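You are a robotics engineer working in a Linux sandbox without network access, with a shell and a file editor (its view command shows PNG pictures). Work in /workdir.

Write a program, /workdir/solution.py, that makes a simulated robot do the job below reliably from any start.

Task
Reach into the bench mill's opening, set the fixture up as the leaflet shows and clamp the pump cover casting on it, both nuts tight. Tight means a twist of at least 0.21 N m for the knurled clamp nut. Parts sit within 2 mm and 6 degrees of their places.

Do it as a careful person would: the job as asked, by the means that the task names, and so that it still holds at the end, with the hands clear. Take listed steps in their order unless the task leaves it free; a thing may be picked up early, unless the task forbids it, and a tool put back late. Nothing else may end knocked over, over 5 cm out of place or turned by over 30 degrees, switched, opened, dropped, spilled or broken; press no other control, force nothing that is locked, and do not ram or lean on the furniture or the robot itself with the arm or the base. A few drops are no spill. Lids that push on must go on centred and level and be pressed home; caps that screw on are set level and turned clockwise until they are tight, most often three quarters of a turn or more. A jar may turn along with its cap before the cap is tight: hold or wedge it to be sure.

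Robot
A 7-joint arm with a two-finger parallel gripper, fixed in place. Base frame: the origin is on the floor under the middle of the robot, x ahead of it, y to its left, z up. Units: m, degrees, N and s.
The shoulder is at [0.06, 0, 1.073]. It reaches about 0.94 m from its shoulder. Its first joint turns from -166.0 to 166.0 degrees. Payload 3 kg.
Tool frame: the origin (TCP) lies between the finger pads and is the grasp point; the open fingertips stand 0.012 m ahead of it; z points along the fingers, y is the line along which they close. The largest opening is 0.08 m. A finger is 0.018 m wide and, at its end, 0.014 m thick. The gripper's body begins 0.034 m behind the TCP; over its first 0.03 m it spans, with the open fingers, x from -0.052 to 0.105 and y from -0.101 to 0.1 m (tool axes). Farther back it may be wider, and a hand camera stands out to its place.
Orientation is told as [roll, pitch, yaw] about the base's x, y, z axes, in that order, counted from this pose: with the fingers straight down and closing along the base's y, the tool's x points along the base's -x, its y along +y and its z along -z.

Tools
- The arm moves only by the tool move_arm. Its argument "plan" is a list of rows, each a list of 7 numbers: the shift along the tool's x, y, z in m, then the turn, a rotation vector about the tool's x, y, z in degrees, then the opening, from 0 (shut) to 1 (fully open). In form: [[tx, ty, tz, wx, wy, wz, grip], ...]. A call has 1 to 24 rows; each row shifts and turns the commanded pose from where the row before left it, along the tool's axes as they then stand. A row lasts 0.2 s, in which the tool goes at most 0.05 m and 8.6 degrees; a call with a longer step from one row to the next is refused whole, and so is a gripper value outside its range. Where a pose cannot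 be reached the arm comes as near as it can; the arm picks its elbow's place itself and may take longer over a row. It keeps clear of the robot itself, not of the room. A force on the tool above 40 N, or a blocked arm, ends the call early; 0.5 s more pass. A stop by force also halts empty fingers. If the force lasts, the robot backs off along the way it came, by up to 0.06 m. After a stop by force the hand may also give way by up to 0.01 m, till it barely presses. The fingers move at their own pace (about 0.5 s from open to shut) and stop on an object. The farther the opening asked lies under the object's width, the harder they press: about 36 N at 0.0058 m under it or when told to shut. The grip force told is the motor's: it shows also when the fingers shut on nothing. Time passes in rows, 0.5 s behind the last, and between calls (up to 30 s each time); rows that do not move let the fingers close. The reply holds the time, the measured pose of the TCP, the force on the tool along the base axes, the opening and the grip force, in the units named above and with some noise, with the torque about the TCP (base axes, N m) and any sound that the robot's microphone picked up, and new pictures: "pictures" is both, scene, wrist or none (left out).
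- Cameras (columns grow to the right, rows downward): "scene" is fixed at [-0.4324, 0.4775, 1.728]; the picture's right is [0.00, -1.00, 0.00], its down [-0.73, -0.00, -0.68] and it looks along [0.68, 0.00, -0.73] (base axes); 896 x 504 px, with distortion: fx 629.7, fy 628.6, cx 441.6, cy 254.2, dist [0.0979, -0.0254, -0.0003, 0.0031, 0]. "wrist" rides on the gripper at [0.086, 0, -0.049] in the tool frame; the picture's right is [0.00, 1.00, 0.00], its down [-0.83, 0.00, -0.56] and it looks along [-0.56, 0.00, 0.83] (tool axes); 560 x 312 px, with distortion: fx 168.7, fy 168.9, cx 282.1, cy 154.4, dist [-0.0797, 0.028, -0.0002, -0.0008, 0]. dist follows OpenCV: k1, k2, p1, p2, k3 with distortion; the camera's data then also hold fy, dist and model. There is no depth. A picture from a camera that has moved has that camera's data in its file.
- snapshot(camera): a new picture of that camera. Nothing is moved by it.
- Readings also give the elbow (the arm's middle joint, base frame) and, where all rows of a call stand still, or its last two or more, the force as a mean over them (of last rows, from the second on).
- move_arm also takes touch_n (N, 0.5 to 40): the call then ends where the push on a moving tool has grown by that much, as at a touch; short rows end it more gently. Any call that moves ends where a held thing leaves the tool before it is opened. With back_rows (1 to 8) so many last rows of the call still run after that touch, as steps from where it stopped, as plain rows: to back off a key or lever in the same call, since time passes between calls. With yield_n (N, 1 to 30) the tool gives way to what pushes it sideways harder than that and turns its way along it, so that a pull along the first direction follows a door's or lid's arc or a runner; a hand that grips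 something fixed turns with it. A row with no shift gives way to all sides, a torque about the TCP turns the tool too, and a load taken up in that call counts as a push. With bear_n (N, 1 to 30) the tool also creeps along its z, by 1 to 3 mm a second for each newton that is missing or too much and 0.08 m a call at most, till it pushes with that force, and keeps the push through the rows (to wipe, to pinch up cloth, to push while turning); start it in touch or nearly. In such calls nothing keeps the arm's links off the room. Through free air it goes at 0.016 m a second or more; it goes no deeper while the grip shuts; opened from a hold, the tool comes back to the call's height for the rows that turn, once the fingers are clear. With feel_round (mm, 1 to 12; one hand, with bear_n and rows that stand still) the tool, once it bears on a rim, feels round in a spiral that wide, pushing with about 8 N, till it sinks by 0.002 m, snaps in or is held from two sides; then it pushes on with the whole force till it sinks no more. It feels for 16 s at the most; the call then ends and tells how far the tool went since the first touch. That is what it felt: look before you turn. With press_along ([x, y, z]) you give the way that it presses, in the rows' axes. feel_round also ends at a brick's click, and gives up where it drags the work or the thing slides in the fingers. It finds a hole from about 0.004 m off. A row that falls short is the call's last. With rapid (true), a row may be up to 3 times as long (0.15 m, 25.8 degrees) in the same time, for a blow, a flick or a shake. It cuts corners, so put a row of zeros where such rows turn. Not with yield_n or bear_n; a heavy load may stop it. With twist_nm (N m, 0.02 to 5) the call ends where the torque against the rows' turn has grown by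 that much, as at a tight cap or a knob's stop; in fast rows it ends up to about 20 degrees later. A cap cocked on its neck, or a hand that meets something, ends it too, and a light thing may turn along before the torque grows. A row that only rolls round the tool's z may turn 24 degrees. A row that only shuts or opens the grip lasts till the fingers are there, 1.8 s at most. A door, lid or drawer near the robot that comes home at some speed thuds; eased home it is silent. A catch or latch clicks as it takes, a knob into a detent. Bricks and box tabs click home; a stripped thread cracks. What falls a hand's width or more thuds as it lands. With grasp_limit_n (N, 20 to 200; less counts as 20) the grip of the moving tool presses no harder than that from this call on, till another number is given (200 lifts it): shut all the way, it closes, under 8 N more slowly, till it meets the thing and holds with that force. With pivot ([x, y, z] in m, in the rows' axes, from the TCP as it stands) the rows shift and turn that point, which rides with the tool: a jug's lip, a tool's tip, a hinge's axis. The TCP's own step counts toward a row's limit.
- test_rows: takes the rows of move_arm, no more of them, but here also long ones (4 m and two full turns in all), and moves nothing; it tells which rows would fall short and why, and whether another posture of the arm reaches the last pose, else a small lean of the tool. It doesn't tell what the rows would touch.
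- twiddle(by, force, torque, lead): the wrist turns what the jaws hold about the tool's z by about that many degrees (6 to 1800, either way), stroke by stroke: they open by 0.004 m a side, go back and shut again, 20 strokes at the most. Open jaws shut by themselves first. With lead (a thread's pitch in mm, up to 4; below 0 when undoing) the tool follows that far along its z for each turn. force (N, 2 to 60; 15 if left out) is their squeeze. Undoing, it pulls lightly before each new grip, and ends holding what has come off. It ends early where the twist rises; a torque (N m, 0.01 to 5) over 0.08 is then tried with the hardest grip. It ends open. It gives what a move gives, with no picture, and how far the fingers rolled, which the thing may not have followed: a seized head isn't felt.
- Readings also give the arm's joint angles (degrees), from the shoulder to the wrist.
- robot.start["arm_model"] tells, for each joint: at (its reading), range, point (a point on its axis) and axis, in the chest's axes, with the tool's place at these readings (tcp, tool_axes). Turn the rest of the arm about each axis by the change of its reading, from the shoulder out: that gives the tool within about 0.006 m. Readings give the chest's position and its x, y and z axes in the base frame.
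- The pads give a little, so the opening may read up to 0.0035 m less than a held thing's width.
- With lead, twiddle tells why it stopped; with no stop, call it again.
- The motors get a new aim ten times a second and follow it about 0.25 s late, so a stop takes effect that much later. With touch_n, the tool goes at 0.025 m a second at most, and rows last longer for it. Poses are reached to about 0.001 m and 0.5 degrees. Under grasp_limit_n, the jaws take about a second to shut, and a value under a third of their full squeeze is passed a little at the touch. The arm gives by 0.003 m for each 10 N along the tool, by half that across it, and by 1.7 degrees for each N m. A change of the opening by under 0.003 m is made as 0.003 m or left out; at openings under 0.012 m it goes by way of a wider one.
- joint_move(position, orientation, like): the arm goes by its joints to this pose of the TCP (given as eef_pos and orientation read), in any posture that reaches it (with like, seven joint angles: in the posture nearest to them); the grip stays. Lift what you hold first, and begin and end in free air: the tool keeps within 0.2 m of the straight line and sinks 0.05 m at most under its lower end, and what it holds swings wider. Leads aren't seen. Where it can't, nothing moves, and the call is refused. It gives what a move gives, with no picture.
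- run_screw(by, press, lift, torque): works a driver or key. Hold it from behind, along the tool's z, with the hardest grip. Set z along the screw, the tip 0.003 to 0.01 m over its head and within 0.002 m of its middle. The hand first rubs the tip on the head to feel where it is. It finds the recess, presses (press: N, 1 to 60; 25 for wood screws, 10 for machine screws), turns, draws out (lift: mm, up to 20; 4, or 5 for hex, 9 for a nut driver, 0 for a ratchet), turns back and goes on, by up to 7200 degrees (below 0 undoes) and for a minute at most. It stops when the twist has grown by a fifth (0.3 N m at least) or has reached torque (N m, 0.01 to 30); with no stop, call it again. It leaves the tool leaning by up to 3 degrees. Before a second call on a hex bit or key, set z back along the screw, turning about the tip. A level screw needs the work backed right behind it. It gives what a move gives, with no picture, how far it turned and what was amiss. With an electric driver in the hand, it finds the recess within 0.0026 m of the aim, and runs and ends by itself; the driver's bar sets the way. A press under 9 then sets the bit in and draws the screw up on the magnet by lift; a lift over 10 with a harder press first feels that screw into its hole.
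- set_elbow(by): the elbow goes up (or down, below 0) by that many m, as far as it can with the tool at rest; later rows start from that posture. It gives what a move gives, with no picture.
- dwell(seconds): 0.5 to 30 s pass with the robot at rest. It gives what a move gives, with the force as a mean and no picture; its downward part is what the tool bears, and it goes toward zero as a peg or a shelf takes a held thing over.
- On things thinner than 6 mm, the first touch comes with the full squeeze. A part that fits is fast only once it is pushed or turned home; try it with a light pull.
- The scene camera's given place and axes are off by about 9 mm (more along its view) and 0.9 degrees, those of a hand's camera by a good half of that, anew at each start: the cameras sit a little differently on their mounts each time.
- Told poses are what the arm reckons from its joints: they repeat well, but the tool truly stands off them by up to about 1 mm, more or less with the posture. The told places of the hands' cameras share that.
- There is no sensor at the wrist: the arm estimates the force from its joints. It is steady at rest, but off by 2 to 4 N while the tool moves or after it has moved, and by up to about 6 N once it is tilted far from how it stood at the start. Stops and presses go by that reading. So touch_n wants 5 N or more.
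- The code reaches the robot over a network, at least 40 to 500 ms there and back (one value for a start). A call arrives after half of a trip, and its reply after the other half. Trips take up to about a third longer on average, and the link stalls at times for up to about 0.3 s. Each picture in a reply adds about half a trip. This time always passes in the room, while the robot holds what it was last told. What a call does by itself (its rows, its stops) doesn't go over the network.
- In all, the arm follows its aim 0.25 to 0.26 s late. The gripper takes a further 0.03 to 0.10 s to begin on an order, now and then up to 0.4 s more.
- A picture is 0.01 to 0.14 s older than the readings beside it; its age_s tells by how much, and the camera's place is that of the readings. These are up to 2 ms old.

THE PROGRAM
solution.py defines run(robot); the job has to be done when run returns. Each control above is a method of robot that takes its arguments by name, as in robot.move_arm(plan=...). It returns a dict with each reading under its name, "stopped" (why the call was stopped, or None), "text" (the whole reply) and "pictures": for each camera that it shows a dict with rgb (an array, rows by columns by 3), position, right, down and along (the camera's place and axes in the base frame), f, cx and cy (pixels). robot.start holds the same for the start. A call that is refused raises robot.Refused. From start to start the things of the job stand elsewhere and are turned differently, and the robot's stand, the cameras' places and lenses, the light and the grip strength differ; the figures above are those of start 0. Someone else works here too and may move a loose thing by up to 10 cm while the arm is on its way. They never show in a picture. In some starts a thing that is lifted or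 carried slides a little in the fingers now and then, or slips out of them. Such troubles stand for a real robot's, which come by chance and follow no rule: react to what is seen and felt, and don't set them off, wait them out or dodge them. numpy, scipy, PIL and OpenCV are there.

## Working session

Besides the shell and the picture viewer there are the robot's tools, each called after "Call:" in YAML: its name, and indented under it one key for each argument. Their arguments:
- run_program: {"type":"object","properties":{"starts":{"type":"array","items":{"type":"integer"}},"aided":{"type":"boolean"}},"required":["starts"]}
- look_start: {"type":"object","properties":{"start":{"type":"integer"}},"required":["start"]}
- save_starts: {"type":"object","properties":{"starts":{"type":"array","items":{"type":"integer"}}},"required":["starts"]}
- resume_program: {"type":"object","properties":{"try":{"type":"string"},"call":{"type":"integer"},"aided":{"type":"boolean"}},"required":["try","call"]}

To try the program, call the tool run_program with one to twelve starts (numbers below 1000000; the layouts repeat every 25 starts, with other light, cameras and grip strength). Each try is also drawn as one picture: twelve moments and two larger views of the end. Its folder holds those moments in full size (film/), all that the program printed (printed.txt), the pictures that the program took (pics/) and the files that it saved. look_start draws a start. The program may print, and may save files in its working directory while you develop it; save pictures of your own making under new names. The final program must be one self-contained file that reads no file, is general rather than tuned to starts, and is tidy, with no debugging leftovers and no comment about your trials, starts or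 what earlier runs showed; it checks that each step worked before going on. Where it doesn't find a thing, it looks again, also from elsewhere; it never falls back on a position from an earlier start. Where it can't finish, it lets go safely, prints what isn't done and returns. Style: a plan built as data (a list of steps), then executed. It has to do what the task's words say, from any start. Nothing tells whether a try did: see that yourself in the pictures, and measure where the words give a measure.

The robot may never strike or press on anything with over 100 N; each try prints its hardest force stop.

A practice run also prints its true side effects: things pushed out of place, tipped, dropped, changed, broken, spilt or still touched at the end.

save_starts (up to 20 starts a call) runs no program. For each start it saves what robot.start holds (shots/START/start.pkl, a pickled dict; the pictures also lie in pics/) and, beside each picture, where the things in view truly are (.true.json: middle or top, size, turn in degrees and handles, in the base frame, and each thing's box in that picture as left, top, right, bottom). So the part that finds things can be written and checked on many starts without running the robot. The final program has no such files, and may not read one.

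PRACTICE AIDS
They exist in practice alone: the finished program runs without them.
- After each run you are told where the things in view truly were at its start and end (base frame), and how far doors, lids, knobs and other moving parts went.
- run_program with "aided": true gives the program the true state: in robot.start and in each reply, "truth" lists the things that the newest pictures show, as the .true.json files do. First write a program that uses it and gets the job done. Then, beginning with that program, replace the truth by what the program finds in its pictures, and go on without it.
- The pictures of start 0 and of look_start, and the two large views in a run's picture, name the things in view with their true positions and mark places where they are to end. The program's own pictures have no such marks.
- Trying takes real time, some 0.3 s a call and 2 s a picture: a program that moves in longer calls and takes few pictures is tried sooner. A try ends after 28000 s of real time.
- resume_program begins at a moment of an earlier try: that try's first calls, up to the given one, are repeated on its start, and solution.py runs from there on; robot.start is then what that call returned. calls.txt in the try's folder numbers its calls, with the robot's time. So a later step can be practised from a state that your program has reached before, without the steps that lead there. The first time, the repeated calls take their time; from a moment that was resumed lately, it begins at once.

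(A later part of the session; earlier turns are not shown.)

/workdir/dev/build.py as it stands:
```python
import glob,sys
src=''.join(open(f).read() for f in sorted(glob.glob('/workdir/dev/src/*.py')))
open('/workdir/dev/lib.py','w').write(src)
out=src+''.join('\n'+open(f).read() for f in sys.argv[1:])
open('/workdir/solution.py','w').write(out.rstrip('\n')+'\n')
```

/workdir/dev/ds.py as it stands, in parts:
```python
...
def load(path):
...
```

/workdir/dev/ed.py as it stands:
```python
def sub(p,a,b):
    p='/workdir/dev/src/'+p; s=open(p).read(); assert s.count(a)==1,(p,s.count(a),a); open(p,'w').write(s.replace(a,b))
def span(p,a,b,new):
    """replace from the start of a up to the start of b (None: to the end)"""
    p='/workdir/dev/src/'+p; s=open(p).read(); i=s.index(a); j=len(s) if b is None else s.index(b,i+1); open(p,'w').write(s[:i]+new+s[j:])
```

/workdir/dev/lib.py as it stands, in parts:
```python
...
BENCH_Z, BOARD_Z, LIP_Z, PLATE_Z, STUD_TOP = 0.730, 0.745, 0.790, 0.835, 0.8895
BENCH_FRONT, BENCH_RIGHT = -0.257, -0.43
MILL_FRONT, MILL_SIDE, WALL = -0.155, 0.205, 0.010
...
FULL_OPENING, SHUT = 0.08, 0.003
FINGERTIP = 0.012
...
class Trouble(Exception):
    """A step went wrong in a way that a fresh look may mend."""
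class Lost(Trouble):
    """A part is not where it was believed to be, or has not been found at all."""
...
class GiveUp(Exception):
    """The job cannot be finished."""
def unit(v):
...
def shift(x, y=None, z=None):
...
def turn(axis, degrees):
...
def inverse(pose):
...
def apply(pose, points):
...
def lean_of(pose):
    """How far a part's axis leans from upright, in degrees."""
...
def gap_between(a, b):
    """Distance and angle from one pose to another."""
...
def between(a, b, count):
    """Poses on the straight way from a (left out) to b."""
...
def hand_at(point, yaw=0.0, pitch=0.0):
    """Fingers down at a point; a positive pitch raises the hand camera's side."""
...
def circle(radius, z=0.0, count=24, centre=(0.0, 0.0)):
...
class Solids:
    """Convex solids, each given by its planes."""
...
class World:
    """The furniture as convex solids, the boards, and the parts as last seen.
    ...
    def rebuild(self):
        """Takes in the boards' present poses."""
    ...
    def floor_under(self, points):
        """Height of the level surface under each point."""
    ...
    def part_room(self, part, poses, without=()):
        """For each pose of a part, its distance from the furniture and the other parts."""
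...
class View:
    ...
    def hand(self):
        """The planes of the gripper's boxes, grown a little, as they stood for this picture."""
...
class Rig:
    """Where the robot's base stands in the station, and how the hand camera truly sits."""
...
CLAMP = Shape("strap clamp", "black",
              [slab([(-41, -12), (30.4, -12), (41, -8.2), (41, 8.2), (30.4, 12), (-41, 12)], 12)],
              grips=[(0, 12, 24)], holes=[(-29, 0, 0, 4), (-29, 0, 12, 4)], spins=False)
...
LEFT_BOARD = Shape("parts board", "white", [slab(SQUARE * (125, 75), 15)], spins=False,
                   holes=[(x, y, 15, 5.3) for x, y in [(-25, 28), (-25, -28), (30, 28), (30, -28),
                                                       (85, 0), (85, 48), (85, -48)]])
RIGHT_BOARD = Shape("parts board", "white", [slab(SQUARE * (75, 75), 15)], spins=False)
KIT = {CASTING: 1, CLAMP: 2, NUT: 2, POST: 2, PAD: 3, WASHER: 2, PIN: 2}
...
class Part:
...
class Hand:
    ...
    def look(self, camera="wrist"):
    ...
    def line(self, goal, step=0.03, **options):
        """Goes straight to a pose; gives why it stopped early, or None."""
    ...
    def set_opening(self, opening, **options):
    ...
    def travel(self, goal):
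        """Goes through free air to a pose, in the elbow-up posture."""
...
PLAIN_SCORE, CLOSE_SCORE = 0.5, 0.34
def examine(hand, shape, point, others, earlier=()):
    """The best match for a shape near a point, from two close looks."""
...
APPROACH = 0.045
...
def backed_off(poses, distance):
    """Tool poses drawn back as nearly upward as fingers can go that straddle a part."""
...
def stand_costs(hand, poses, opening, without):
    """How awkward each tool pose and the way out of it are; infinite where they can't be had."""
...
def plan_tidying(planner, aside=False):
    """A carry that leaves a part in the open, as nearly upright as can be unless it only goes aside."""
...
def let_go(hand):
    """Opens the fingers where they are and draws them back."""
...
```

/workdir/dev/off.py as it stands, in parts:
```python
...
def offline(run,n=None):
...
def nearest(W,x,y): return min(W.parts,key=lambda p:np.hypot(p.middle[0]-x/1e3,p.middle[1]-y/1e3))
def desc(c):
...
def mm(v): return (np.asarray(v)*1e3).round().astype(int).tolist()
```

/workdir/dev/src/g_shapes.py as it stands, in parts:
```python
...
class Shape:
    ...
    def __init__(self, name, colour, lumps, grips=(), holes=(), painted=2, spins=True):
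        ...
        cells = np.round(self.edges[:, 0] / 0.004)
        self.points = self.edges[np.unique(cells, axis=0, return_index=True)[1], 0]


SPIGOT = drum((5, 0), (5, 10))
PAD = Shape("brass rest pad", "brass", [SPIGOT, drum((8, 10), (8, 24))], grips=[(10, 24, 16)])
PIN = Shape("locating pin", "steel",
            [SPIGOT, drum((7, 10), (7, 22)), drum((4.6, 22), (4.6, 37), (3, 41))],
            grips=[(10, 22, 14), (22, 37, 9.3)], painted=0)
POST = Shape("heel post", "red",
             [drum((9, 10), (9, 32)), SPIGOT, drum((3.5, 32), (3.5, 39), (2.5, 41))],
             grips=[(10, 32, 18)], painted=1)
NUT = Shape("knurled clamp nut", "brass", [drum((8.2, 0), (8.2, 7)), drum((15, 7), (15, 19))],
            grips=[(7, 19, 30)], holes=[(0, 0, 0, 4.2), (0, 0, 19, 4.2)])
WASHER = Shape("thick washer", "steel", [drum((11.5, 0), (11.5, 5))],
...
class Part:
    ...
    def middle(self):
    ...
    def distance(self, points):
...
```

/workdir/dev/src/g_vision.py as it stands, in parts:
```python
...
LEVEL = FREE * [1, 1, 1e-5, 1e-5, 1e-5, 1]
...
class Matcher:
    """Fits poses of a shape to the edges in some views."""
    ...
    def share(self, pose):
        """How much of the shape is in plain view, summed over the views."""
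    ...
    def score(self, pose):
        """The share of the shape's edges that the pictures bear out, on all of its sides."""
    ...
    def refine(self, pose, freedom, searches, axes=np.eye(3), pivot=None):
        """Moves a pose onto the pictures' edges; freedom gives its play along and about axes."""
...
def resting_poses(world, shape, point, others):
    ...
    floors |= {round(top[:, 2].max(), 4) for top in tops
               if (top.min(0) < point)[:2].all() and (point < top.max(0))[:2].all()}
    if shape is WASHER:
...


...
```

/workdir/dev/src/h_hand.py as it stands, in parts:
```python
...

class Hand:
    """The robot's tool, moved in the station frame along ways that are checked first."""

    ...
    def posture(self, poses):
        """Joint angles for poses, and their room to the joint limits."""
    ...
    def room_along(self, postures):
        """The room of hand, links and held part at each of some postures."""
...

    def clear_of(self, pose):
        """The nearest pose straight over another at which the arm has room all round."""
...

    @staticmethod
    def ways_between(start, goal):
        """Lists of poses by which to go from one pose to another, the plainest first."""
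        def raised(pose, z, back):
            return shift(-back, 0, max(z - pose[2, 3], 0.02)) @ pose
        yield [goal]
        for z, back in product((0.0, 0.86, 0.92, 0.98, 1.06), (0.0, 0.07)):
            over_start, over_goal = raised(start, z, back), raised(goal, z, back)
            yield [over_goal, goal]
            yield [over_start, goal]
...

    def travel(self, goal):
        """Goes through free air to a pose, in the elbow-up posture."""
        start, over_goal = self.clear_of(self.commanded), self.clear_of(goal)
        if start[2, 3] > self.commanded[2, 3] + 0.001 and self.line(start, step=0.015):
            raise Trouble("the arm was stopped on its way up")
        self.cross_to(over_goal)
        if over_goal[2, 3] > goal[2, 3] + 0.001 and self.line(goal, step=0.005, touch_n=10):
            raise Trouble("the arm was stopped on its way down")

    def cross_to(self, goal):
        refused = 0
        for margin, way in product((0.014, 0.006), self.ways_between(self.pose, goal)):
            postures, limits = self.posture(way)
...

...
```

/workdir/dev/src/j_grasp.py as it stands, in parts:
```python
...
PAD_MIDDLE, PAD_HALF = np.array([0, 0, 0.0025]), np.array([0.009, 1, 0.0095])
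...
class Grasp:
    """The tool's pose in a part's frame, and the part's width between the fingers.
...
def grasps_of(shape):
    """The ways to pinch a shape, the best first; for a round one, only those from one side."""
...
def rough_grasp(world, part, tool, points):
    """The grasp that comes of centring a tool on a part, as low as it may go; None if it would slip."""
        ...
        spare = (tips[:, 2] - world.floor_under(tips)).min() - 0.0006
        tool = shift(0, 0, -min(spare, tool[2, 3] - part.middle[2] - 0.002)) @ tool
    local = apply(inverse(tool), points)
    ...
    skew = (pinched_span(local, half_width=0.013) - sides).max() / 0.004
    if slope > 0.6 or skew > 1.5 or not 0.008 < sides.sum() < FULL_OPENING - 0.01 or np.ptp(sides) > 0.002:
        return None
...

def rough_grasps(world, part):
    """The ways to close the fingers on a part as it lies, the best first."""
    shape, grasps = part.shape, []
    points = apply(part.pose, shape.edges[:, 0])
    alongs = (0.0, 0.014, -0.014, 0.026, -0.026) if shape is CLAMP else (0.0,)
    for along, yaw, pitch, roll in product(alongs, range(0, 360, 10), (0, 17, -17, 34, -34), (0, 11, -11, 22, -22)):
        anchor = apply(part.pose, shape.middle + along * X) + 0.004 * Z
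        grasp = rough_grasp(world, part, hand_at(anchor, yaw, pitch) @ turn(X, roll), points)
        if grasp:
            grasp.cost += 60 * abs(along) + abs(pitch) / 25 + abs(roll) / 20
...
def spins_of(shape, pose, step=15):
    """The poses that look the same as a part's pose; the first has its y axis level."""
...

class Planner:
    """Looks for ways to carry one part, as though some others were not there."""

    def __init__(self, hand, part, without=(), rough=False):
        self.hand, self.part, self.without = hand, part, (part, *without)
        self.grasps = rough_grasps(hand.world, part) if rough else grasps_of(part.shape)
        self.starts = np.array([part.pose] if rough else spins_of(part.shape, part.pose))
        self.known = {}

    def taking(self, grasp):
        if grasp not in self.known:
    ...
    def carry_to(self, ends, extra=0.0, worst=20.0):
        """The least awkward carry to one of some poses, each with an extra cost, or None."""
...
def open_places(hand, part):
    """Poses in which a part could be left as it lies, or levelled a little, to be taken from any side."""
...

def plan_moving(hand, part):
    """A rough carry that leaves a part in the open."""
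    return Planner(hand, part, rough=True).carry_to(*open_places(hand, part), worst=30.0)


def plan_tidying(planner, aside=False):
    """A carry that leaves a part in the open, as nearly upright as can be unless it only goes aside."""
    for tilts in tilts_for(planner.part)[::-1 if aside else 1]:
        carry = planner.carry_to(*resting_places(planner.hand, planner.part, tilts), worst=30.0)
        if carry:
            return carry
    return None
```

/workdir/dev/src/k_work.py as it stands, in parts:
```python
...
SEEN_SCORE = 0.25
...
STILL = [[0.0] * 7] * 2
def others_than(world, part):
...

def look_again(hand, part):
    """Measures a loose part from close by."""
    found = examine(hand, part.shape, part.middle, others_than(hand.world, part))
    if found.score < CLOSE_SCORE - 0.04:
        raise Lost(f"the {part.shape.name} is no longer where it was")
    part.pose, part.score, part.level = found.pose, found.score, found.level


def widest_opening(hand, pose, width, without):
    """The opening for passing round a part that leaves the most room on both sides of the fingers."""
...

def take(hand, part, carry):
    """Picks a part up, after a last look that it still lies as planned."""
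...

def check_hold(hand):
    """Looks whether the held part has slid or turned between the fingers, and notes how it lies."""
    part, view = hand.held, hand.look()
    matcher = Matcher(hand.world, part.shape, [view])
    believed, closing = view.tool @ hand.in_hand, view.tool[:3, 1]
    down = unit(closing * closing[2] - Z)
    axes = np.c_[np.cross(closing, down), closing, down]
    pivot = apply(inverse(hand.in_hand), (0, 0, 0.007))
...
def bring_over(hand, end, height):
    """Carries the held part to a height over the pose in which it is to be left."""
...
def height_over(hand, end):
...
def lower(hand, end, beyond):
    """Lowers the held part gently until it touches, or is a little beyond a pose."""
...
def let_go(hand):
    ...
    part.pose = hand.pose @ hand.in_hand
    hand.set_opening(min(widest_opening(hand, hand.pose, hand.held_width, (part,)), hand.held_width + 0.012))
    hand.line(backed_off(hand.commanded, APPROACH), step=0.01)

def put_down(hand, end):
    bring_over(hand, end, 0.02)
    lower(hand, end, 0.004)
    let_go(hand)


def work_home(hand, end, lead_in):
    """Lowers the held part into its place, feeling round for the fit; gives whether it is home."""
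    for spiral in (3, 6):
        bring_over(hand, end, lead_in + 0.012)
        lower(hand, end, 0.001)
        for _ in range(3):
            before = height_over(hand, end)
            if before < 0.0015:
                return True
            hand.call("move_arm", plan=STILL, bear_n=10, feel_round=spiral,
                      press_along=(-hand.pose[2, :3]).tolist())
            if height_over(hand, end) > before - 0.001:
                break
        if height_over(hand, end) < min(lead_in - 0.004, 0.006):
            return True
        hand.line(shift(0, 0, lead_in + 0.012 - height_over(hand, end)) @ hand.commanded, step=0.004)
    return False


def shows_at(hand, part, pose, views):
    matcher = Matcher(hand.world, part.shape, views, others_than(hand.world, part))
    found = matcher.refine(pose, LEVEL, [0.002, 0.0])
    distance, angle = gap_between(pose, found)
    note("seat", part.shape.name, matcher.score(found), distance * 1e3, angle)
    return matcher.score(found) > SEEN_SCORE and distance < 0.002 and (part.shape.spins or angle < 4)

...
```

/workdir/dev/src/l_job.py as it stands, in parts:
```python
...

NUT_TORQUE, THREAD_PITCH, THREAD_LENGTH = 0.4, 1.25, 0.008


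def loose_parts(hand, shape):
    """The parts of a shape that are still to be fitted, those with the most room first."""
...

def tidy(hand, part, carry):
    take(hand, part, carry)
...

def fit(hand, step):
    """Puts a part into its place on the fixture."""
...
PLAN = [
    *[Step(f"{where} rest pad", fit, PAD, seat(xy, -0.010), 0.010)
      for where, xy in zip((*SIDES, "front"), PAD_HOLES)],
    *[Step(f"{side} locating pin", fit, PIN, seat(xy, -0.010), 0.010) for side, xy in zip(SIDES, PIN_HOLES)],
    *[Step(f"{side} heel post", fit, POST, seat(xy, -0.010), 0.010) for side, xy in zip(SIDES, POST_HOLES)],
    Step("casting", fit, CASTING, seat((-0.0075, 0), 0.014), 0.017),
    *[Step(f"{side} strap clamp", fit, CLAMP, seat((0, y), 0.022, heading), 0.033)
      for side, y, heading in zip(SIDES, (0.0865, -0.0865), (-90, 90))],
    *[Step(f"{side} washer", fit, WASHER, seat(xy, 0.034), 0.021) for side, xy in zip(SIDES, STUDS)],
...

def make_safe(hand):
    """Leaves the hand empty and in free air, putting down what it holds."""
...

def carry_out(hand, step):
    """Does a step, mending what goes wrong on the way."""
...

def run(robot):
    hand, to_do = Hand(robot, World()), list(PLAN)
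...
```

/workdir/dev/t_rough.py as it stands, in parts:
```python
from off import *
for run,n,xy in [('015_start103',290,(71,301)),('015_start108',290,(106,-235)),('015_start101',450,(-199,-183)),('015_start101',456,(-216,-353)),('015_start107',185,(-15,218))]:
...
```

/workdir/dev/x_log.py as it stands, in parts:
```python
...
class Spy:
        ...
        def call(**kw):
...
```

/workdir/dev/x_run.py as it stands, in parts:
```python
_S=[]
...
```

```bash
cd /workdir/dev; python - <<'E'
from ed import *
sub('g_shapes.py','''        self.points = self.edges[np.unique(cells, axis=0, return_index=True)[1], 0]
''','''        self.points = self.edges[np.unique(cells, axis=0, return_index=True)[1], 0]

    @cached_property
    def skin(self):
        """Points all over the surface: those of a fine grid that lie near it, moved onto it."""
        axes = [np.arange(low, high + 0.001, 0.001) for low, high in zip(self.corners.min(0), self.corners.max(0))]
        grid, points = np.stack(np.meshgrid(*axes), -1).reshape(-1, 3), [self.edges[:, 0]]
        for planes in self.solids.each:
            near = grid[np.abs(Solids([planes]).distance(grid)) < 0.0005]
            heights = near @ planes[:, :3].T + planes[:, 3]
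            points.append(near - heights.max(1)[:, None] * planes[heights.argmax(1), :3])
        return np.vstack(points)
''')
sub('j_grasp.py','''points = apply(part.pose, shape.edges[:, 0])
    alongs''','''points = apply(part.pose, shape.skin)
    alongs''')
sub('j_grasp.py','''        anchor = apply(part.pose, shape.middle + along * X) + 0.004 * Z
        grasp = rough_grasp(world, part, hand_at(anchor, yaw, pitch) @ turn(X, roll), points)
''','''        tool = hand_at(apply(part.pose, shape.middle + along * X), yaw, pitch) @ turn(X, roll)
        grasp = rough_grasp(world, part, tool @ shift(0, 0, -0.007), points)
''')
sub('j_grasp.py','tool[2, 3] - part.middle[2] - 0.002)','apply(tool, PAD_MIDDLE)[2] - part.middle[2])')
E
python build.py x_log.py x_run.py; python t_rough.py; python t_rough2.py
```

```text
015_start103 locating pin [71, 301, 737] 90 -3 282 0.5s 2.6s cost 4.2 (grasp 0.9) take ([71, 303, 747], [-11.0, 0.0, 0.0]) leave ([-20, 362, 762], [-11.0, 0.0, 0.0]) lean 90 14
015_start108 strap clamp [106, -235, 736] 0 -162 382 2.9s 3.3s None None
015_start101 strap clamp [-199, -183, 736] 0 -81 1078 3.0s 6.8s cost 7.4 (grasp 3.8) take ([-201, -184, 749], [11.0, 0.0, -70.0]) leave ([68, -331, 749], [11.0, 0.0, -70.0]) lean 0 28
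015_start101 strap clamp [-216, -353, 742] 44 -93 304 2.9s 18.7s cost 8.3 (grasp 4.1) take ([-221, -353, 753], [22.0, 0.0, -90.0]) leave ([22, -390, 751], [-8.0, 1.0, -90.0]) lean 14 26
015_start107 brass rest pad [-16, 219, 738] 90 -86 126 0.4s 0.8s cost 6.3 (grasp 1.9) take ([-16, 223, 746], [-0.0, 34.0, 90.0]) leave ([17, 353, 761], [0.0, 34.0, 135.0]) lean 90 16
015_start108 0 []
   7.9 48 [88, -247, 745] [-0.0, -17.0, 70.0] -2.6 [inf] [46.] [0.018]
   6.7 29 [84, -243, 751] [11.0, 17.0, -0.0] -2.9 [inf] [37.] [-0.032]
   6.7 29 [84, -243, 751] [-11.0, -17.0, 180.0] -2.9 [inf] [13.] [-0.032]
   6.4 35 [85, -246, 749] [-11.0, 0.0, -130.0] -3.5 [inf] [7.] [-0.003]
   6.4 35 [85, -246, 749] [11.0, 0.0, 50.0] -4.0 [inf] [43.] [-0.003]
   6.3 34 [93, -242, 751] [-11.0, 17.0, -140.0] -4.2 [inf] [16.] [0.012]
   6.3 34 [93, -242, 751] [11.0, -17.0, 40.0] -4.2 [inf] [46.] [0.012]
   7.8 38 [95, -243, 751] [11.0, -17.0, 50.0] -4.4 [inf] [44.] [0.002]
015_start101 252 [('p nut', [-144, -413, 743]), ('p nut', [-94, -295, 755])]
   4.0 27 [-220, -348, 754] [22.0, -34.0, -110.0] 0.4 [inf] [-1.] [0.018]
   4.0 27 [-220, -348, 754] [-22.0, 34.0, 70.0] 0.4 [inf] [-1.] [0.018]
   4.1 26 [-221, -353, 753] [-22.0, 0.0, 90.0] 0.6 [3.05631317] [20.] [0.086]
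   4.1 26 [-221, -353, 753] [22.0, 0.0, -90.0] 0.6 [1.66428281] [37.] [0.086]
   4.7 26 [-221, -357, 755] [22.0, 34.0, -80.0] 0.6 [1.7669893] [58.] [0.075]
   4.7 26 [-221, -357, 755] [-22.0, -34.0, 100.0] 0.6 [1.7669893] [29.] [0.075]
   4.7 26 [-221, -354, 755] [22.0, 17.0, -90.0] 0.4 [2.07402255] [50.] [0.093]
   4.7 26 [-221, -354, 755] [-22.0, -17.0, 90.0] 0.4 [2.07402255] [22.] [0.093]
```

```bash
cd /workdir/dev; python - <<'E'
from ed import *
sub('j_grasp.py','skew > 1.5','skew > 1.2')
span('j_grasp.py','class Planner:','    def taking','''class Planner:
    """Looks for ways to carry one part, as though some others were not there."""

    def __init__(self, hand, part, without=(), grasps=None):
        self.hand, self.part, self.without = hand, part, (part, *without)
        self.grasps = grasps_of(part.shape) if grasps is None else grasps
        self.starts = np.array(spins_of(part.shape, part.pose) if grasps is None else [part.pose])
        self.known = {}

''')
span('j_grasp.py','def plan_moving(','def plan_tidying','''def plan_moving(hand, part):
    """A rough carry that leaves a part in the open."""
    planner = Planner(hand, part, grasps=rough_grasps(hand.world, part))
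    return planner.carry_to(*open_places(hand, part), worst=30.0)


def plan_dragging(hand, part):
    """A way to draw a flat clamp away from what hems it in, with the shut fingertips on its top."""
    if part.shape is not CLAMP or lean_of(part.pose) > 3:
        return None
    world, presses, ends, costs = hand.world, [], [], []
    for along, yaw, pitch in product((0.0, 0.022, -0.022), range(0, 360, 15), (0, 17, -17, 34, -34)):
        tip = (along, 0, CLAMP.height + 0.009 * abs(np.sin(np.radians(pitch))))
        presses.append(Grasp(hand_at(tip, yaw, pitch) @ shift(0, 0, -FINGERTIP), 0.0, abs(pitch) / 17))
    for pull in np.vstack([circle(length, 0, 16) for length in (0.025, 0.05, 0.075)]):
        way = np.array(between(part.pose, shift(pull) @ part.pose, 8))
        under = np.vstack([apply(pose, part.shape.middle) for pose in way])
        level = np.ptp(world.floor_under(under[:, None] + circle(0.012, 0, 8))) == 0
        if level and under[-1, 0] > min(BENCH_FRONT + 0.03, part.middle[0]) - 0.001 and (
                world.part_room(part, shift(0, 0, 0.004) @ way[1:]) > 0.001).all():
            ends.append(way[-1])
            costs.append(60 * (0.1 - min(0.1, world.distance(under[-1] + 0.05 * Z + circle(0.04)).min())))
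    presses.sort(key=lambda press: press.cost)
    return Planner(hand, part, grasps=presses).carry_to(ends, np.array(costs))


''')
E
python build.py x_log.py x_run.py; cat > t_rough.py <<'E'
from off import *
for run,n,xy in [('015_start108',290,(106,-235)),('015_start101',450,(-199,-183))]:
    h,W,V,D=offline(run,n); p=nearest(W,*xy)
    t=time.time(); c=plan_dragging(h,p); print(run,p.shape.name,mm(p.middle),f'{time.time()-t:.1f}s',desc(c))
E
python t_rough.py
```

```text
015_start108 strap clamp [106, -235, 736] 0.5s cost 5.7 (grasp 2.0) take ([84, -248, 757], [-0.0, -34.0, 78.0]) leave ([55, -317, 757], [-0.0, -34.0, 78.0]) lean 0
015_start101 strap clamp [-199, -183, 736] 4.5s cost 5.1 (grasp 0.0) take ([-199, -183, 754], [-0.0, -0.0, 24.0]) leave ([-222, -193, 754], [-0.0, -0.0, 24.0]) lean 0
```

```bash
cd /workdir/dev; python - <<'E'
from ed import *
sub('g_vision.py','''               if (top.min(0) < point)[:2].all() and (point < top.max(0))[:2].all()}''','''               if np.linalg.norm((top - point)[:, :2], axis=1).min() < max(shape.reach, np.ptp(top[:, 0]) / 2)}''')
span('k_work.py','def look_again','def widest','''def look_again(hand, part):
    """Measures a loose part from close by."""
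    found = examine(hand, part.shape, part.middle, others_than(hand.world, part), [part])
    if found.score < CLOSE_SCORE - 0.04:
        raise Lost(f"the {part.shape.name} is no longer where it was", part)
    part.pose, part.score, part.level = found.pose, found.score, found.level


''')
span('k_work.py','def take(','def check_hold','''def last_look(hand, part, pose):
    """A part's pose as checked from where the hand stands, if it shows from there."""
    matcher = Matcher(hand.world, part.shape, [hand.look()], others_than(hand.world, part))
    if matcher.share(pose) < 0.55:
        return pose
    seen = matcher.refine(pose, LEVEL, [0.003, 0.0])
    note("last", matcher.share(pose), matcher.score(seen), gap_between(seen, pose)[0] * 1e3)
    if matcher.score(seen) < SEEN_SCORE or gap_between(seen, pose)[0] > 0.004:
        raise Trouble(f"the {part.shape.name} does not lie as it did")
    return between(pose, seen, 2)[0]


def reach_for(hand, part, carry):
    """Brings the fingers into a grasp's pose; gives the part's pose."""
    tool = carry.grasp.tool
    hand.travel(backed_off(carry.start @ tool, APPROACH))
    pose = last_look(hand, part, carry.start)
    hand.line(backed_off(pose @ tool, 0.025), touch_n=8)
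    hand.line(pose @ tool, step=0.003, touch_n=7)
    if gap_between(hand.pose, pose @ tool)[0] > 0.003:
        raise Trouble(f"the hand met something on its way to the {part.shape.name}")
    return pose


def take(hand, part, carry):
    """Picks a part up."""
    grasp = carry.grasp
    hand.set_opening(widest_opening(hand, carry.start @ grasp.tool, grasp.width, (part,)))
    in_hand = inverse(inverse(reach_for(hand, part, carry)) @ hand.pose)
    hand.set_opening(0.0)
    if hand.opening < SHUT and part.score < PLAIN_SCORE and not grasp.rough:
        hand.world.mirages.append(part)
        raise Lost(f"there was no {part.shape.name} between the fingers", part)
    if hand.opening < SHUT or not (grasp.rough or -0.004 < hand.opening - grasp.width < 0.002):
        raise Trouble(f"the fingers did not close on the {part.shape.name} as they should")
    centring = inverse(grasp.tool)[1, 3] - in_hand[1, 3]
    hand.held, hand.held_width, hand.in_hand = part, hand.opening + 0.001, shift(0, centring, 0) @ in_hand
    hand.line(shift(0, 0, 0.03) @ hand.commanded, step=0.01)


def drag(hand, part, carry):
    """Draws a part over the bench with the fingertips pressed on it."""
    hand.set_opening(0.0)
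    reach_for(hand, part, carry)
    hand.line(shift(0, 0, -0.004) @ hand.commanded, step=0.001, touch_n=6)
    pull = carry.end[:3, 3] - carry.start[:3, 3]
    hand.line(shift(pull - 0.001 * Z) @ hand.commanded, step=0.004, touch_n=20)
    part.pose = carry.end
    hand.line(backed_off(hand.commanded, APPROACH), step=0.01)
    hand.set_opening(0.04)


''')
sub('k_work.py','''    part, view = hand.held, hand.look()
    matcher = Matcher(hand.world, part.shape, [view])
''','''    part, view = hand.held, hand.look()
    if abs(hand.opening + 0.001 - hand.held_width) > 0.003:
        raise Trouble(f"the {part.shape.name} has shifted in the fingers")
    matcher = Matcher(hand.world, part.shape, [view])
''')
sub('k_work.py','''def put_down(hand, end):
    bring_over(hand, end, 0.02)
    lower(hand, end, 0.004)
''','''def put_down(hand, end):
    hand.travel(shift(0, 0, 0.02) @ end @ inverse(hand.in_hand))
    lower(hand, end, 0.004)
''')
sub('k_work.py','''    hand.set_opening(min(widest_opening(hand, hand.pose, hand.held_width, (part,)), hand.held_width + 0.012))''',
'''    hand.set_opening(min(widest_opening(hand, hand.pose, hand.opening + 0.001, (part,)), hand.opening + 0.013))''')
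span('k_work.py','def work_home','def shows_at','''def work_home(hand, end, lead_in):
    """Lowers the held part into its place, feeling round for the fit; gives whether it is home."""
    entered = min(lead_in - 0.004, 0.006)
    for spiral in (3, 6):
        bring_over(hand, end, lead_in + 0.012)
        lower(hand, end, 0.001)
        for _ in range(3):
            before = height_over(hand, end)
            if before < 0.0015:
                return True
            search = {} if before < entered else {"feel_round": spiral}
            hand.call("move_arm", plan=STILL * (1 if search else 3), bear_n=10,
                      press_along=(-hand.pose[2, :3]).tolist(), **search)
            if height_over(hand, end) > before - 0.001:
                break
        if height_over(hand, end) < entered:
            return True
        hand.line(shift(0, 0, lead_in + 0.012 - height_over(hand, end)) @ hand.commanded, step=0.004)
    return False


''')
sub('k_work.py','distance < 0.002 and','distance < 0.003 and')
span('l_job.py','def tidy(','def fit(','''def move_aside(hand, part, aside):
    """Moves a part into the open by the gentlest means that will do; gives whether one did."""
    carry = plan_tidying(Planner(hand, part), aside) or plan_moving(hand, part)
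    note("tidy", carry and carry.grasp.rough, carry and carry.cost, carry and lean_of(carry.end))
    if carry:
        take(hand, part, carry)
        put_down(hand, carry.end)
        return True
    carry = plan_dragging(hand, part)
    if carry:
        drag(hand, part, carry)
    return carry is not None


def clear_way(hand, part):
    """Moves aside a loose part that is in the way of another; gives whether there was one."""
    near = [p for p in others_than(hand.world, part) if not p.fitted and p.distance(part.middle) < 0.11]
    near.sort(key=lambda p: (not plan_tidying(Planner(hand, part, [p]), aside=True), p.distance(part.middle)))
    for other in near:
        look_again(hand, other)
        if move_aside(hand, other, aside=True):
            return True
    return False


def fetch(hand, step):
    """Takes a part so that it can go straight to its place, tidying first where that is needed."""
    for _ in range(6):
        parts = loose_parts(hand, step.shape)
        if not parts:
            raise Lost(f"no loose {step.shape.name} has been found")
        for part in parts:
            look_again(hand, part)
            carry = Planner(hand, part).carry_to(spins_of(step.shape, step.seat))
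            note("plan", part.shape.name, part.middle * 1e3, lean_of(part.pose), part.score, carry and carry.cost)
            if carry:
                take(hand, part, carry)
                return part, carry.end
        if not (any(move_aside(hand, part, aside=False) for part in parts)
                or any(clear_way(hand, part) for part in parts)):
            raise Lost(f"no way was found to take the {step.shape.name}", parts[0])
    raise Trouble(f"the {step.shape.name} could not be set upright")


''')
sub('l_job.py','(0.0865, -0.0865)','(0.087, -0.087)')
span('l_job.py','def carry_out','def run(','''def recover(hand, trouble, afresh):
    """Frees the hand and finds what has been lost, or afresh all parts that lie about."""
    world = hand.world
    make_safe(hand)
    if afresh:
        world.parts = [part for part in world.parts if part.fitted or part.middle[2] > PLATE_Z]
    if isinstance(trouble, Lost):
        world.parts = others_than(world, trouble.part)
    if afresh or isinstance(trouble, Lost):
        take_stock(hand)


def carry_out(hand, step):
    """Does a step, mending what goes wrong on the way."""
    trouble = None
    for attempt in range(ATTEMPTS):
        try:
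            if trouble:
                recover(hand, trouble, afresh=attempt % 4 == 0)
            step.action(hand, step)
            return
        except Trouble as error:
            trouble = error
            print(f"{step.name}: {error}")
    raise GiveUp(str(trouble))


''')
sub('l_job.py','THREAD_LENGTH = 0.4, 1.25, 0.008\n','THREAD_LENGTH = 0.4, 1.25, 0.008\nATTEMPTS = 10\n')
E
cat >> x_run.py <<'E'
ATTEMPTS=5
E
cat > x_res.py <<'E'
def run(robot):
    import glob
    D=pickle.load(open(glob.glob(f'/workdir/runs/{RES[0]}*')[0]+'/log.pkl','rb'))
    S=Spy(robot); _S.append(S); S.states={}; S.start=D['start']; W=World(); h=Hand(S,W); W.surveys=1
    h.rig=Rig(*D['rig']); h.reply=robot.start; h.aim=inverse(h.rig.base)@h.pose; h.grip=h.opening/0.08
    st=D['states'][max(k for k in D['states'] if k<=RES[1])]; SH={s.name:s for s in KIT}
    for name,pose,fitted,level in st['parts']: W.parts.append(Part(SH[name],pose,1,level,fitted))
    for left,pose in st['boards']: W.boards.append(Part(LEFT_BOARD if left else RIGHT_BOARD,pose))
    W.rebuild()
    try:
        k=sum(p.fitted for p in W.parts)
        for step in PLAN[k:k+RES[2]]: carry_out(h,step)
    except GiveUp as e: print('gave up',e)
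    finally: S.start=D['start']; S.dump(holds=S.__dict__.get("holds"),states=S.states,**state(W))
E
cat > res <<'E'
#!/bin/bash
# res RUN "step name" nsteps : build a resume program; prints the call to resume from
f=$(ls -d /workdir/runs/$1*|head -1)
n=$(awk -v s="# STEP $2" '/^[0-9]/{n=$1} index($0,s){print n; exit}' $f/calls.log)
echo "RES=('$1',$n,$3)" > /tmp/cfg.py; cd /workdir/dev; python build.py x_log.py x_run.py /tmp/cfg.py x_res.py; echo try $(basename $f) call $n; grep -E "^ *$n[ .:]" $f/calls.txt | cut -c1-150
E
chmod +x res; ./res 015_start108 "right strap" 1; head -3 ../runs/015_start108/calls.txt | cut -c1-150; wc -l ../runs/015_start108/calls.txt; tail -2 ../runs/015_start108/calls.log | cut -c1-50
```

```text
try 015_start108 call 281
281 465.2 s snapshot
1 3.1 s joint_move
2 3.2 s snapshot
3 5.9 s joint_move
522 ../runs/015_start108/calls.txt
521 joint_move {} t=818 p=[-8.9, -304.7, 822.8] o=
522 joint_move {} t=820 p=[-199.9, -0.2, 1000.2] o
```

```bash
cd /workdir/dev; cat > res <<'E'
#!/bin/bash
# res RUN "step name" nsteps : build a resume program; prints the call to resume from
f=$(ls -d /workdir/runs/$1*|head -1)
read n m < <(awk -v s="# STEP $2" '/^[0-9]/{n=$1; if($2!="snap")m=$1} index($0,s){print n,m; exit}' $f/calls.log)
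echo "RES=('$1',$n,$3)" > /tmp/cfg.py; cd /workdir/dev; python build.py x_log.py x_run.py /tmp/cfg.py x_res.py; echo try $(basename $f) call $m
E
./res 015_start108 "right strap" 5
```

```text
try 015_start108 call 280
```

Call:
resume_program:
  try: "015_start108"
  call: 280
  aided: true

```text
start 108: the program ran to its end; ended at 554 s after 39 calls; force stops 0; side effects: fx strap0 is still touched; picture: runs/016_start108/film.png
truly, at the start (base frame, m): brass rest pad middle [0.069, 0.83, 0.742], turned 75.0 degrees; brass rest pad middle [-0.002, 0.563, 0.742], turned -98.0 degrees; brass rest pad middle [0.055, 0.711, 0.742], turned 47.0 degrees; locating pin middle [0.209, 0.383, 0.75], turned -121.0 degrees; heel post middle [0.172, 0.397, 0.75], turned -118.0 degrees; strap clamp middle [0.656, 0.381, 0.736], turned 63.0 degrees; thick washer middle [0.052, 0.603, 0.755], turned 45.0 degrees; locating pin middle [0.148, 0.79, 0.75], turned 55.0 degrees; heel post middle [0.054, 0.762, 0.75], turned -125.0 degrees; strap clamp middle [0.669, 0.126, 0.744], turned -57.0 degrees; thick washer middle [0.094, 0.561, 0.755], turned 45.0 degrees; pump cover casting middle [0.715, 0.281, 0.745], turned 141.0 degrees; knurled clamp nut middle [0.623, 0.087, 0.739], turned 112.0 degrees; knurled clamp nut middle [0.446, 0.098, 0.739], turned 81.0 degrees
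truly, at the end (base frame, m): brass rest pad middle [0.45, 0.435, 0.837], turned 64.0 degrees; heel post middle [0.332, 0.553, 0.845], turned -27.0 degrees; strap clamp middle [0.665, 0.377, 0.826], turned 95.0 degrees; locating pin middle [0.414, 0.421, 0.846], turned 47.0 degrees; heel post middle [0.497, 0.389, 0.845], turned -23.0 degrees; strap clamp middle [0.352, 0.533, 0.863], turned 135.0 degrees; pump cover casting middle [0.408, 0.466, 0.864], turned -45.0 degrees; knurled clamp nut middle [0.623, 0.087, 0.739], turned 112.0 degrees; knurled clamp nut middle [0.446, 0.098, 0.739], turned 81.0 degrees; aluminium billet middle [0.762, 0.409, 0.742], turned -50.0 degrees; aluminium billet middle [0.826, 0.359, 0.745], turned -43.0 degrees; aluminium billet middle [0.844, 0.448, 0.74], turned -36.0 degrees; parts board middle [0.558, 0.16, 0.737], turned -33.0 degrees; nylon round middle [0.865, 0.532, 0.752], turned 45.0 degrees; nylon round middle [0.9, 0.497, 0.755], turned 45.0 degrees; nylon round middle [0.936, 0.462, 0.751], turned 45.0 degrees
17 right strap clamp: the fingers did not close on the strap clamp as they should
36 right strap clamp: no free way for the arm
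37 right strap clamp: no free way for the arm
38 right strap clamp: no free way for the arm
39 right strap clamp: no free way for the arm
39 gave up no free way for the arm
```

```bash
cd /workdir/dev; ./lg 016 0 45 170; python pics.py 016 5 14 22 31
```

```text
   # STEP right strap clamp cpu 0.01
1 J p=[-70.3,86.7,1060.2] o=[0.0,0.1,90.2] F=[-0.6,-0.5,0.9] gap=36.0 
2 J p=[-100.5,-94.1,1090.4] o=[-0.1,0.0,-0.2] F=[-0.4,0.4,1.1] gap=36.0 
3 J p=[38.4,-274.2,1059.9] o=[0.1,34.2,-79.8] F=[-2.3,-0.2,2.2] gap=36.0 
4 J p=[109.2,-274.4,779.4] o=[0.1,34.1,-79.6] F=[-2.5,0.6,3.7] gap=36.0 
6 J p=[88.0,-316.1,771.9] o=[0.0,34.3,-100.0] F=[-1.1,0.9,2.8] gap=36.0 
   # plan strap clamp [106.59,-235.67,736.0] 0.0 0.51 None
   # tidy True 10.35 0.0
8 {plan: 1} p=[88.0,-316.2,771.9] o=[-0.1,34.2,-99.8] F=[-1.1,1.1,2.8] gap=67.0 
9 J p=[87.8,-316.0,791.5] o=[-0.1,34.2,-99.9] F=[-1.8,0.6,1.5] gap=67.0 
10 J p=[-99.9,-280.1,876.1] o=[-0.1,0.1,0.0] F=[0.7,-2.3,2.4] gap=67.0 
11 J p=[94.4,-244.6,900.4] o=[0.0,-33.8,70.0] F=[-1.1,-0.6,2.8] gap=67.0 
12 J p=[94.4,-244.7,881.4] o=[-0.0,-33.9,69.8] F=[-0.4,0.3,3.3] gap=67.0 
13 {plan: 19,touch_n: 10} p=[94.4,-244.6,791.6] o=[0.0,-33.8,69.9] F=[-0.8,1.1,2.2] gap=67.0 
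   # last 1.0 0.48 2.13
15 {plan: 1,touch_n: 8} p=[94.2,-243.4,771.7] o=[0.0,-33.8,69.8] F=[-2.7,0.1,2.8] gap=67.0 
16 {plan: 9,touch_n: 7} p=[94.0,-243.3,746.3] o=[0.0,-33.8,69.8] F=[1.3,-0.8,4.0] gap=67.0 
17 {plan: 1} p=[97.0,-247.9,757.0] o=[-0.9,-33.8,70.0] F=[-2.7,-0.4,5.9] gap=0.0 STOP 1: the held thing left the tool
   # PRINT right strap clamp: the fingers did not close on the strap clamp as they should
18 {plan: 1} p=[97.2,-248.0,757.0] o=[-0.9,-33.8,70.0] F=[-1.6,-0.5,5.0] gap=8.2 
19 {plan: 6,touch_n: 15} p=[96.7,-248.2,786.7] o=[-0.9,-33.8,70.0] F=[-0.8,0.3,0.7] gap=7.9 
20 {plan: 3} p=[96.5,-247.9,816.9] o=[-0.9,-33.8,70.0] F=[-0.1,1.4,1.9] gap=7.9 
21 J p=[26.8,-247.7,859.7] o=[-1.1,-33.9,70.0] F=[0.8,0.4,-0.1] gap=7.9 
22 J p=[-99.6,-261.5,890.2] o=[0.1,0.0,0.0] F=[1.1,-0.1,0.2] gap=7.9 
23 J p=[39.1,-274.6,860.1] o=[-0.4,34.2,-80.4] F=[-2.5,-0.1,3.7] gap=7.9 
24 J p=[109.4,-274.6,780.0] o=[0.0,34.0,-79.9] F=[0.4,-1.3,2.9] gap=7.9 
26 J p=[88.2,-317.0,771.5] o=[0.2,34.3,-100.0] F=[1.1,2.0,2.2] gap=7.9 
   # plan strap clamp [109.67,-245.89,736.0] 0.0 0.44 None
   # tidy False 9.03 0.0
28 {plan: 1} p=[88.0,-317.5,772.1] o=[0.2,34.2,-99.8] F=[1.6,1.8,1.4] gap=36.0 
29 J p=[89.9,-268.4,841.8] o=[0.3,50.0,-130.4] F=[-1.3,-2.2,2.0] gap=36.0 
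30 J p=[89.9,-268.6,821.9] o=[0.4,50.0,-130.2] F=[-1.2,0.5,3.5] gap=36.0 
31 {plan: 6,touch_n: 10} p=[89.8,-268.5,791.7] o=[0.3,50.0,-130.3] F=[-1.9,0.2,3.5] gap=36.0 
   # last 1.0 0.66 0.58
33 {plan: 1,touch_n: 8} p=[89.9,-268.6,771.6] o=[0.3,50.0,-130.2] F=[0.9,-0.2,4.3] gap=36.0 
34 {plan: 9,touch_n: 7} p=[89.9,-268.6,746.8] o=[0.3,50.0,-130.3] F=[1.8,1.7,3.6] gap=36.0 
35 {plan: 1} p=[89.9,-268.7,747.0] o=[0.3,50.1,-130.2] F=[1.8,1.8,3.9] gap=23.8 
36 {plan: 4} p=[89.4,-268.3,776.2] o=[0.3,49.9,-130.3] F=[-2.0,-0.3,0.5] gap=23.8 
   # PRINT right strap clamp: no free way for the arm
37 {plan: 6,touch_n: 15} p=[90.1,-268.0,796.7] o=[0.3,49.9,-130.3] F=[-0.8,-1.0,0.1] gap=23.8 
   # PRINT right strap clamp: no free way for the arm
38 {plan: 5,touch_n: 15} p=[90.4,-268.2,817.0] o=[0.3,49.9,-130.3] F=[-0.6,-1.5,0.6] gap=23.8 
   # PRINT right strap clamp: no free way for the arm
39 {plan: 6,touch_n: 15} p=[90.7,-267.6,836.9] o=[0.3,49.9,-130.3] F=[0.4,-0.6,-0.5] gap=23.8 
   # PRINT right strap clamp: no free way for the arm
   # PRINT gave up no free way for the arm
```

View /workdir/v/a.png

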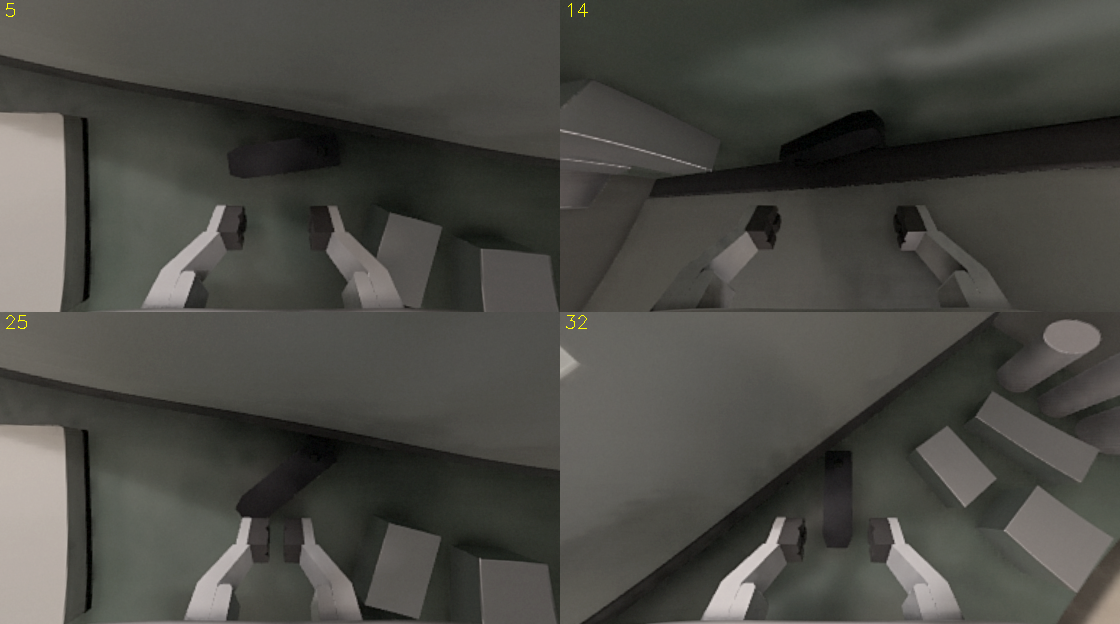

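```bash
cd /workdir/dev; python - <<'E'
from ed import *
span('h_hand.py','    def clear_of(','    @staticmethod\n    def ways_between','''    def way_out(self, pose):
        """A pose, then others that lead in straight legs to where the arm has room all round."""
        way, lengths = [pose], np.arange(0, 0.16, 0.012)
        for directions in ([Z], [Y, -Y, -X, unit(Z + Y), unit(Z - Y), unit(Z - X)], [Z]):
            poses = np.array([shift(d * length) @ way[-1] for d in directions for length in lengths])
            postures, limits = self.posture(poses)
            room = np.where(limits > 1, self.room_along(postures), -1).reshape(len(directions), -1)
            passable = np.minimum.accumulate(room, 1) > np.minimum(room[:, :1], 0.004) - 0.001
            best = np.argmax(np.where(passable, np.minimum(room, ROOMY) - 0.02 * lengths, -1))
            if best % len(lengths):
                way.append(poses[best])
            if room.flat[best] >= ROOMY - 0.001:
                break
        return way

''')
span('h_hand.py','    def travel(','    def cross_to','''    def travel(self, goal):
        """Goes through free air to a pose, in the elbow-up posture."""
        way_in = self.way_out(goal)[::-1]
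        for pose in self.way_out(self.commanded)[1:]:
            if self.line(pose, step=0.015):
                raise Trouble("the arm was stopped on its way out")
        self.cross_to(way_in[0])
        for pose in way_in[1:]:
            if self.line(pose, step=0.005, touch_n=10):
                raise Trouble("the arm was stopped on its way in")

''')
sub('h_hand.py','''class Hand:''','''ROOMY = 0.012


class Hand:''')
sub('h_hand.py','''        def raised(pose, z, back):
            return shift(-back, 0, max(z - pose[2, 3], 0.02)) @ pose
        yield [goal]
        for z, back in product((0.0, 0.86, 0.92, 0.98, 1.06), (0.0, 0.07)):
''','''        def raised(pose, z, back):
            outward = np.sign(pose[1, 3]) * (MILL_SIDE < abs(pose[1, 3]) < MILL_SIDE + 0.1)
            return shift(-back, outward * back / 2, max(z - pose[2, 3], 0.02)) @ pose
        yield [goal]
        for z, back in product((0.0, 0.86, 0.92, 0.98, 1.06), (0.0, 0.07)):
''')
span('l_job.py','def move_aside(','def clear_way','''def move_aside(hand, part, aside):
    """Moves a part into the open by the surest means that will do; gives whether one did."""
    carry = plan_tidying(Planner(hand, part), aside) or plan_moving(hand, part)
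    dragging = (not carry or carry.cost > 8) and plan_dragging(hand, part)
    note("tidy", carry and carry.grasp.rough, carry and carry.cost, carry and lean_of(carry.end), bool(dragging))
    if dragging:
        drag(hand, part, dragging)
    elif carry:
        take(hand, part, carry)
        put_down(hand, carry.end)
    return bool(dragging or carry)


''')
span('l_job.py','def make_safe(','def recover','''def put_aside(hand):
    """Puts the held part down in the open, or failing that right under the hand."""
    part = hand.held
    hand.line(shift(0, 0, 0.02) @ hand.commanded, step=0.004, touch_n=15)
    part.pose = hand.pose @ hand.in_hand
    ends, costs = open_places(hand, part)
    costs += stand_costs(hand, ends @ inverse(hand.in_hand), hand.held_width + 0.005, (part,))
    for k in np.argsort(costs)[:min(4, np.isfinite(costs).sum())]:
        try:
            return put_down(hand, ends[k])
        except Lost:
            raise
        except Trouble:
            continue
    hand.line(shift(0, 0, BENCH_Z - hand.pose[2, 3]) @ hand.commanded, step=0.003, touch_n=6)
    let_go(hand)


def make_safe(hand):
    """Leaves the hand empty, open and in free air."""
    if hand.held:
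        put_aside(hand)
    else:
        hand.set_opening(hand.opening + 0.008 * (hand.grip == 0))
        hand.line(backed_off(hand.commanded, 0.03), step=0.005, touch_n=15)


''')
E
./res 015_start108 "right strap" 5
```

```text
try 015_start108 call 280
```

Call:
resume_program:
  try: "015_start108"
  call: 280
  aided: true

```text
start 108: the program ran to its end; ended at 924 s after 270 calls; force stops 0; side effects: none; picture: runs/017_start108/film.png
truly, at the start (base frame, m): brass rest pad middle [0.069, 0.83, 0.742], turned 75.0 degrees; brass rest pad middle [-0.002, 0.563, 0.742], turned -98.0 degrees; brass rest pad middle [0.055, 0.711, 0.742], turned 47.0 degrees; locating pin middle [0.209, 0.383, 0.75], turned -121.0 degrees; heel post middle [0.172, 0.397, 0.75], turned -118.0 degrees; strap clamp middle [0.656, 0.381, 0.736], turned 63.0 degrees; thick washer middle [0.052, 0.603, 0.755], turned 45.0 degrees; locating pin middle [0.148, 0.79, 0.75], turned 55.0 degrees; heel post middle [0.054, 0.762, 0.75], turned -125.0 degrees; strap clamp middle [0.669, 0.126, 0.744], turned -57.0 degrees; thick washer middle [0.094, 0.561, 0.755], turned 45.0 degrees; pump cover casting middle [0.715, 0.281, 0.745], turned 141.0 degrees; knurled clamp nut middle [0.623, 0.087, 0.739], turned 112.0 degrees; knurled clamp nut middle [0.446, 0.098, 0.739], turned 81.0 degrees
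truly, at the end (base frame, m): strap clamp middle [0.658, 0.376, 0.736], turned 65.0 degrees; locating pin middle [0.414, 0.421, 0.846], turned 47.0 degrees; heel post middle [0.497, 0.389, 0.845], turned -23.0 degrees; strap clamp middle [0.352, 0.533, 0.863], turned 135.0 degrees; pump cover casting middle [0.408, 0.466, 0.864], turned -45.0 degrees; knurled clamp nut middle [0.623, 0.087, 0.739], turned 112.0 degrees; knurled clamp nut middle [0.446, 0.098, 0.739], turned 81.0 degrees; aluminium billet middle [0.762, 0.409, 0.742], turned -50.0 degrees; aluminium billet middle [0.826, 0.359, 0.745], turned -43.0 degrees; parts board middle [0.558, 0.16, 0.737], turned -33.0 degrees; aluminium billet middle [0.844, 0.448, 0.74], turned -36.0 degrees; nylon round middle [0.9, 0.497, 0.755], turned 45.0 degrees; nylon round middle [0.865, 0.532, 0.752], turned 45.0 degrees; nylon round middle [0.936, 0.462, 0.751], turned 45.0 degrees
26 right strap clamp: the strap clamp is no longer where it was
89 right strap clamp: the strap clamp is no longer where it was
151 right strap clamp: the strap clamp is no longer where it was
213 right strap clamp: the strap clamp is no longer where it was
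270 right strap clamp: the strap clamp is no longer where it was
270 gave up the strap clamp is no longer where it was
```

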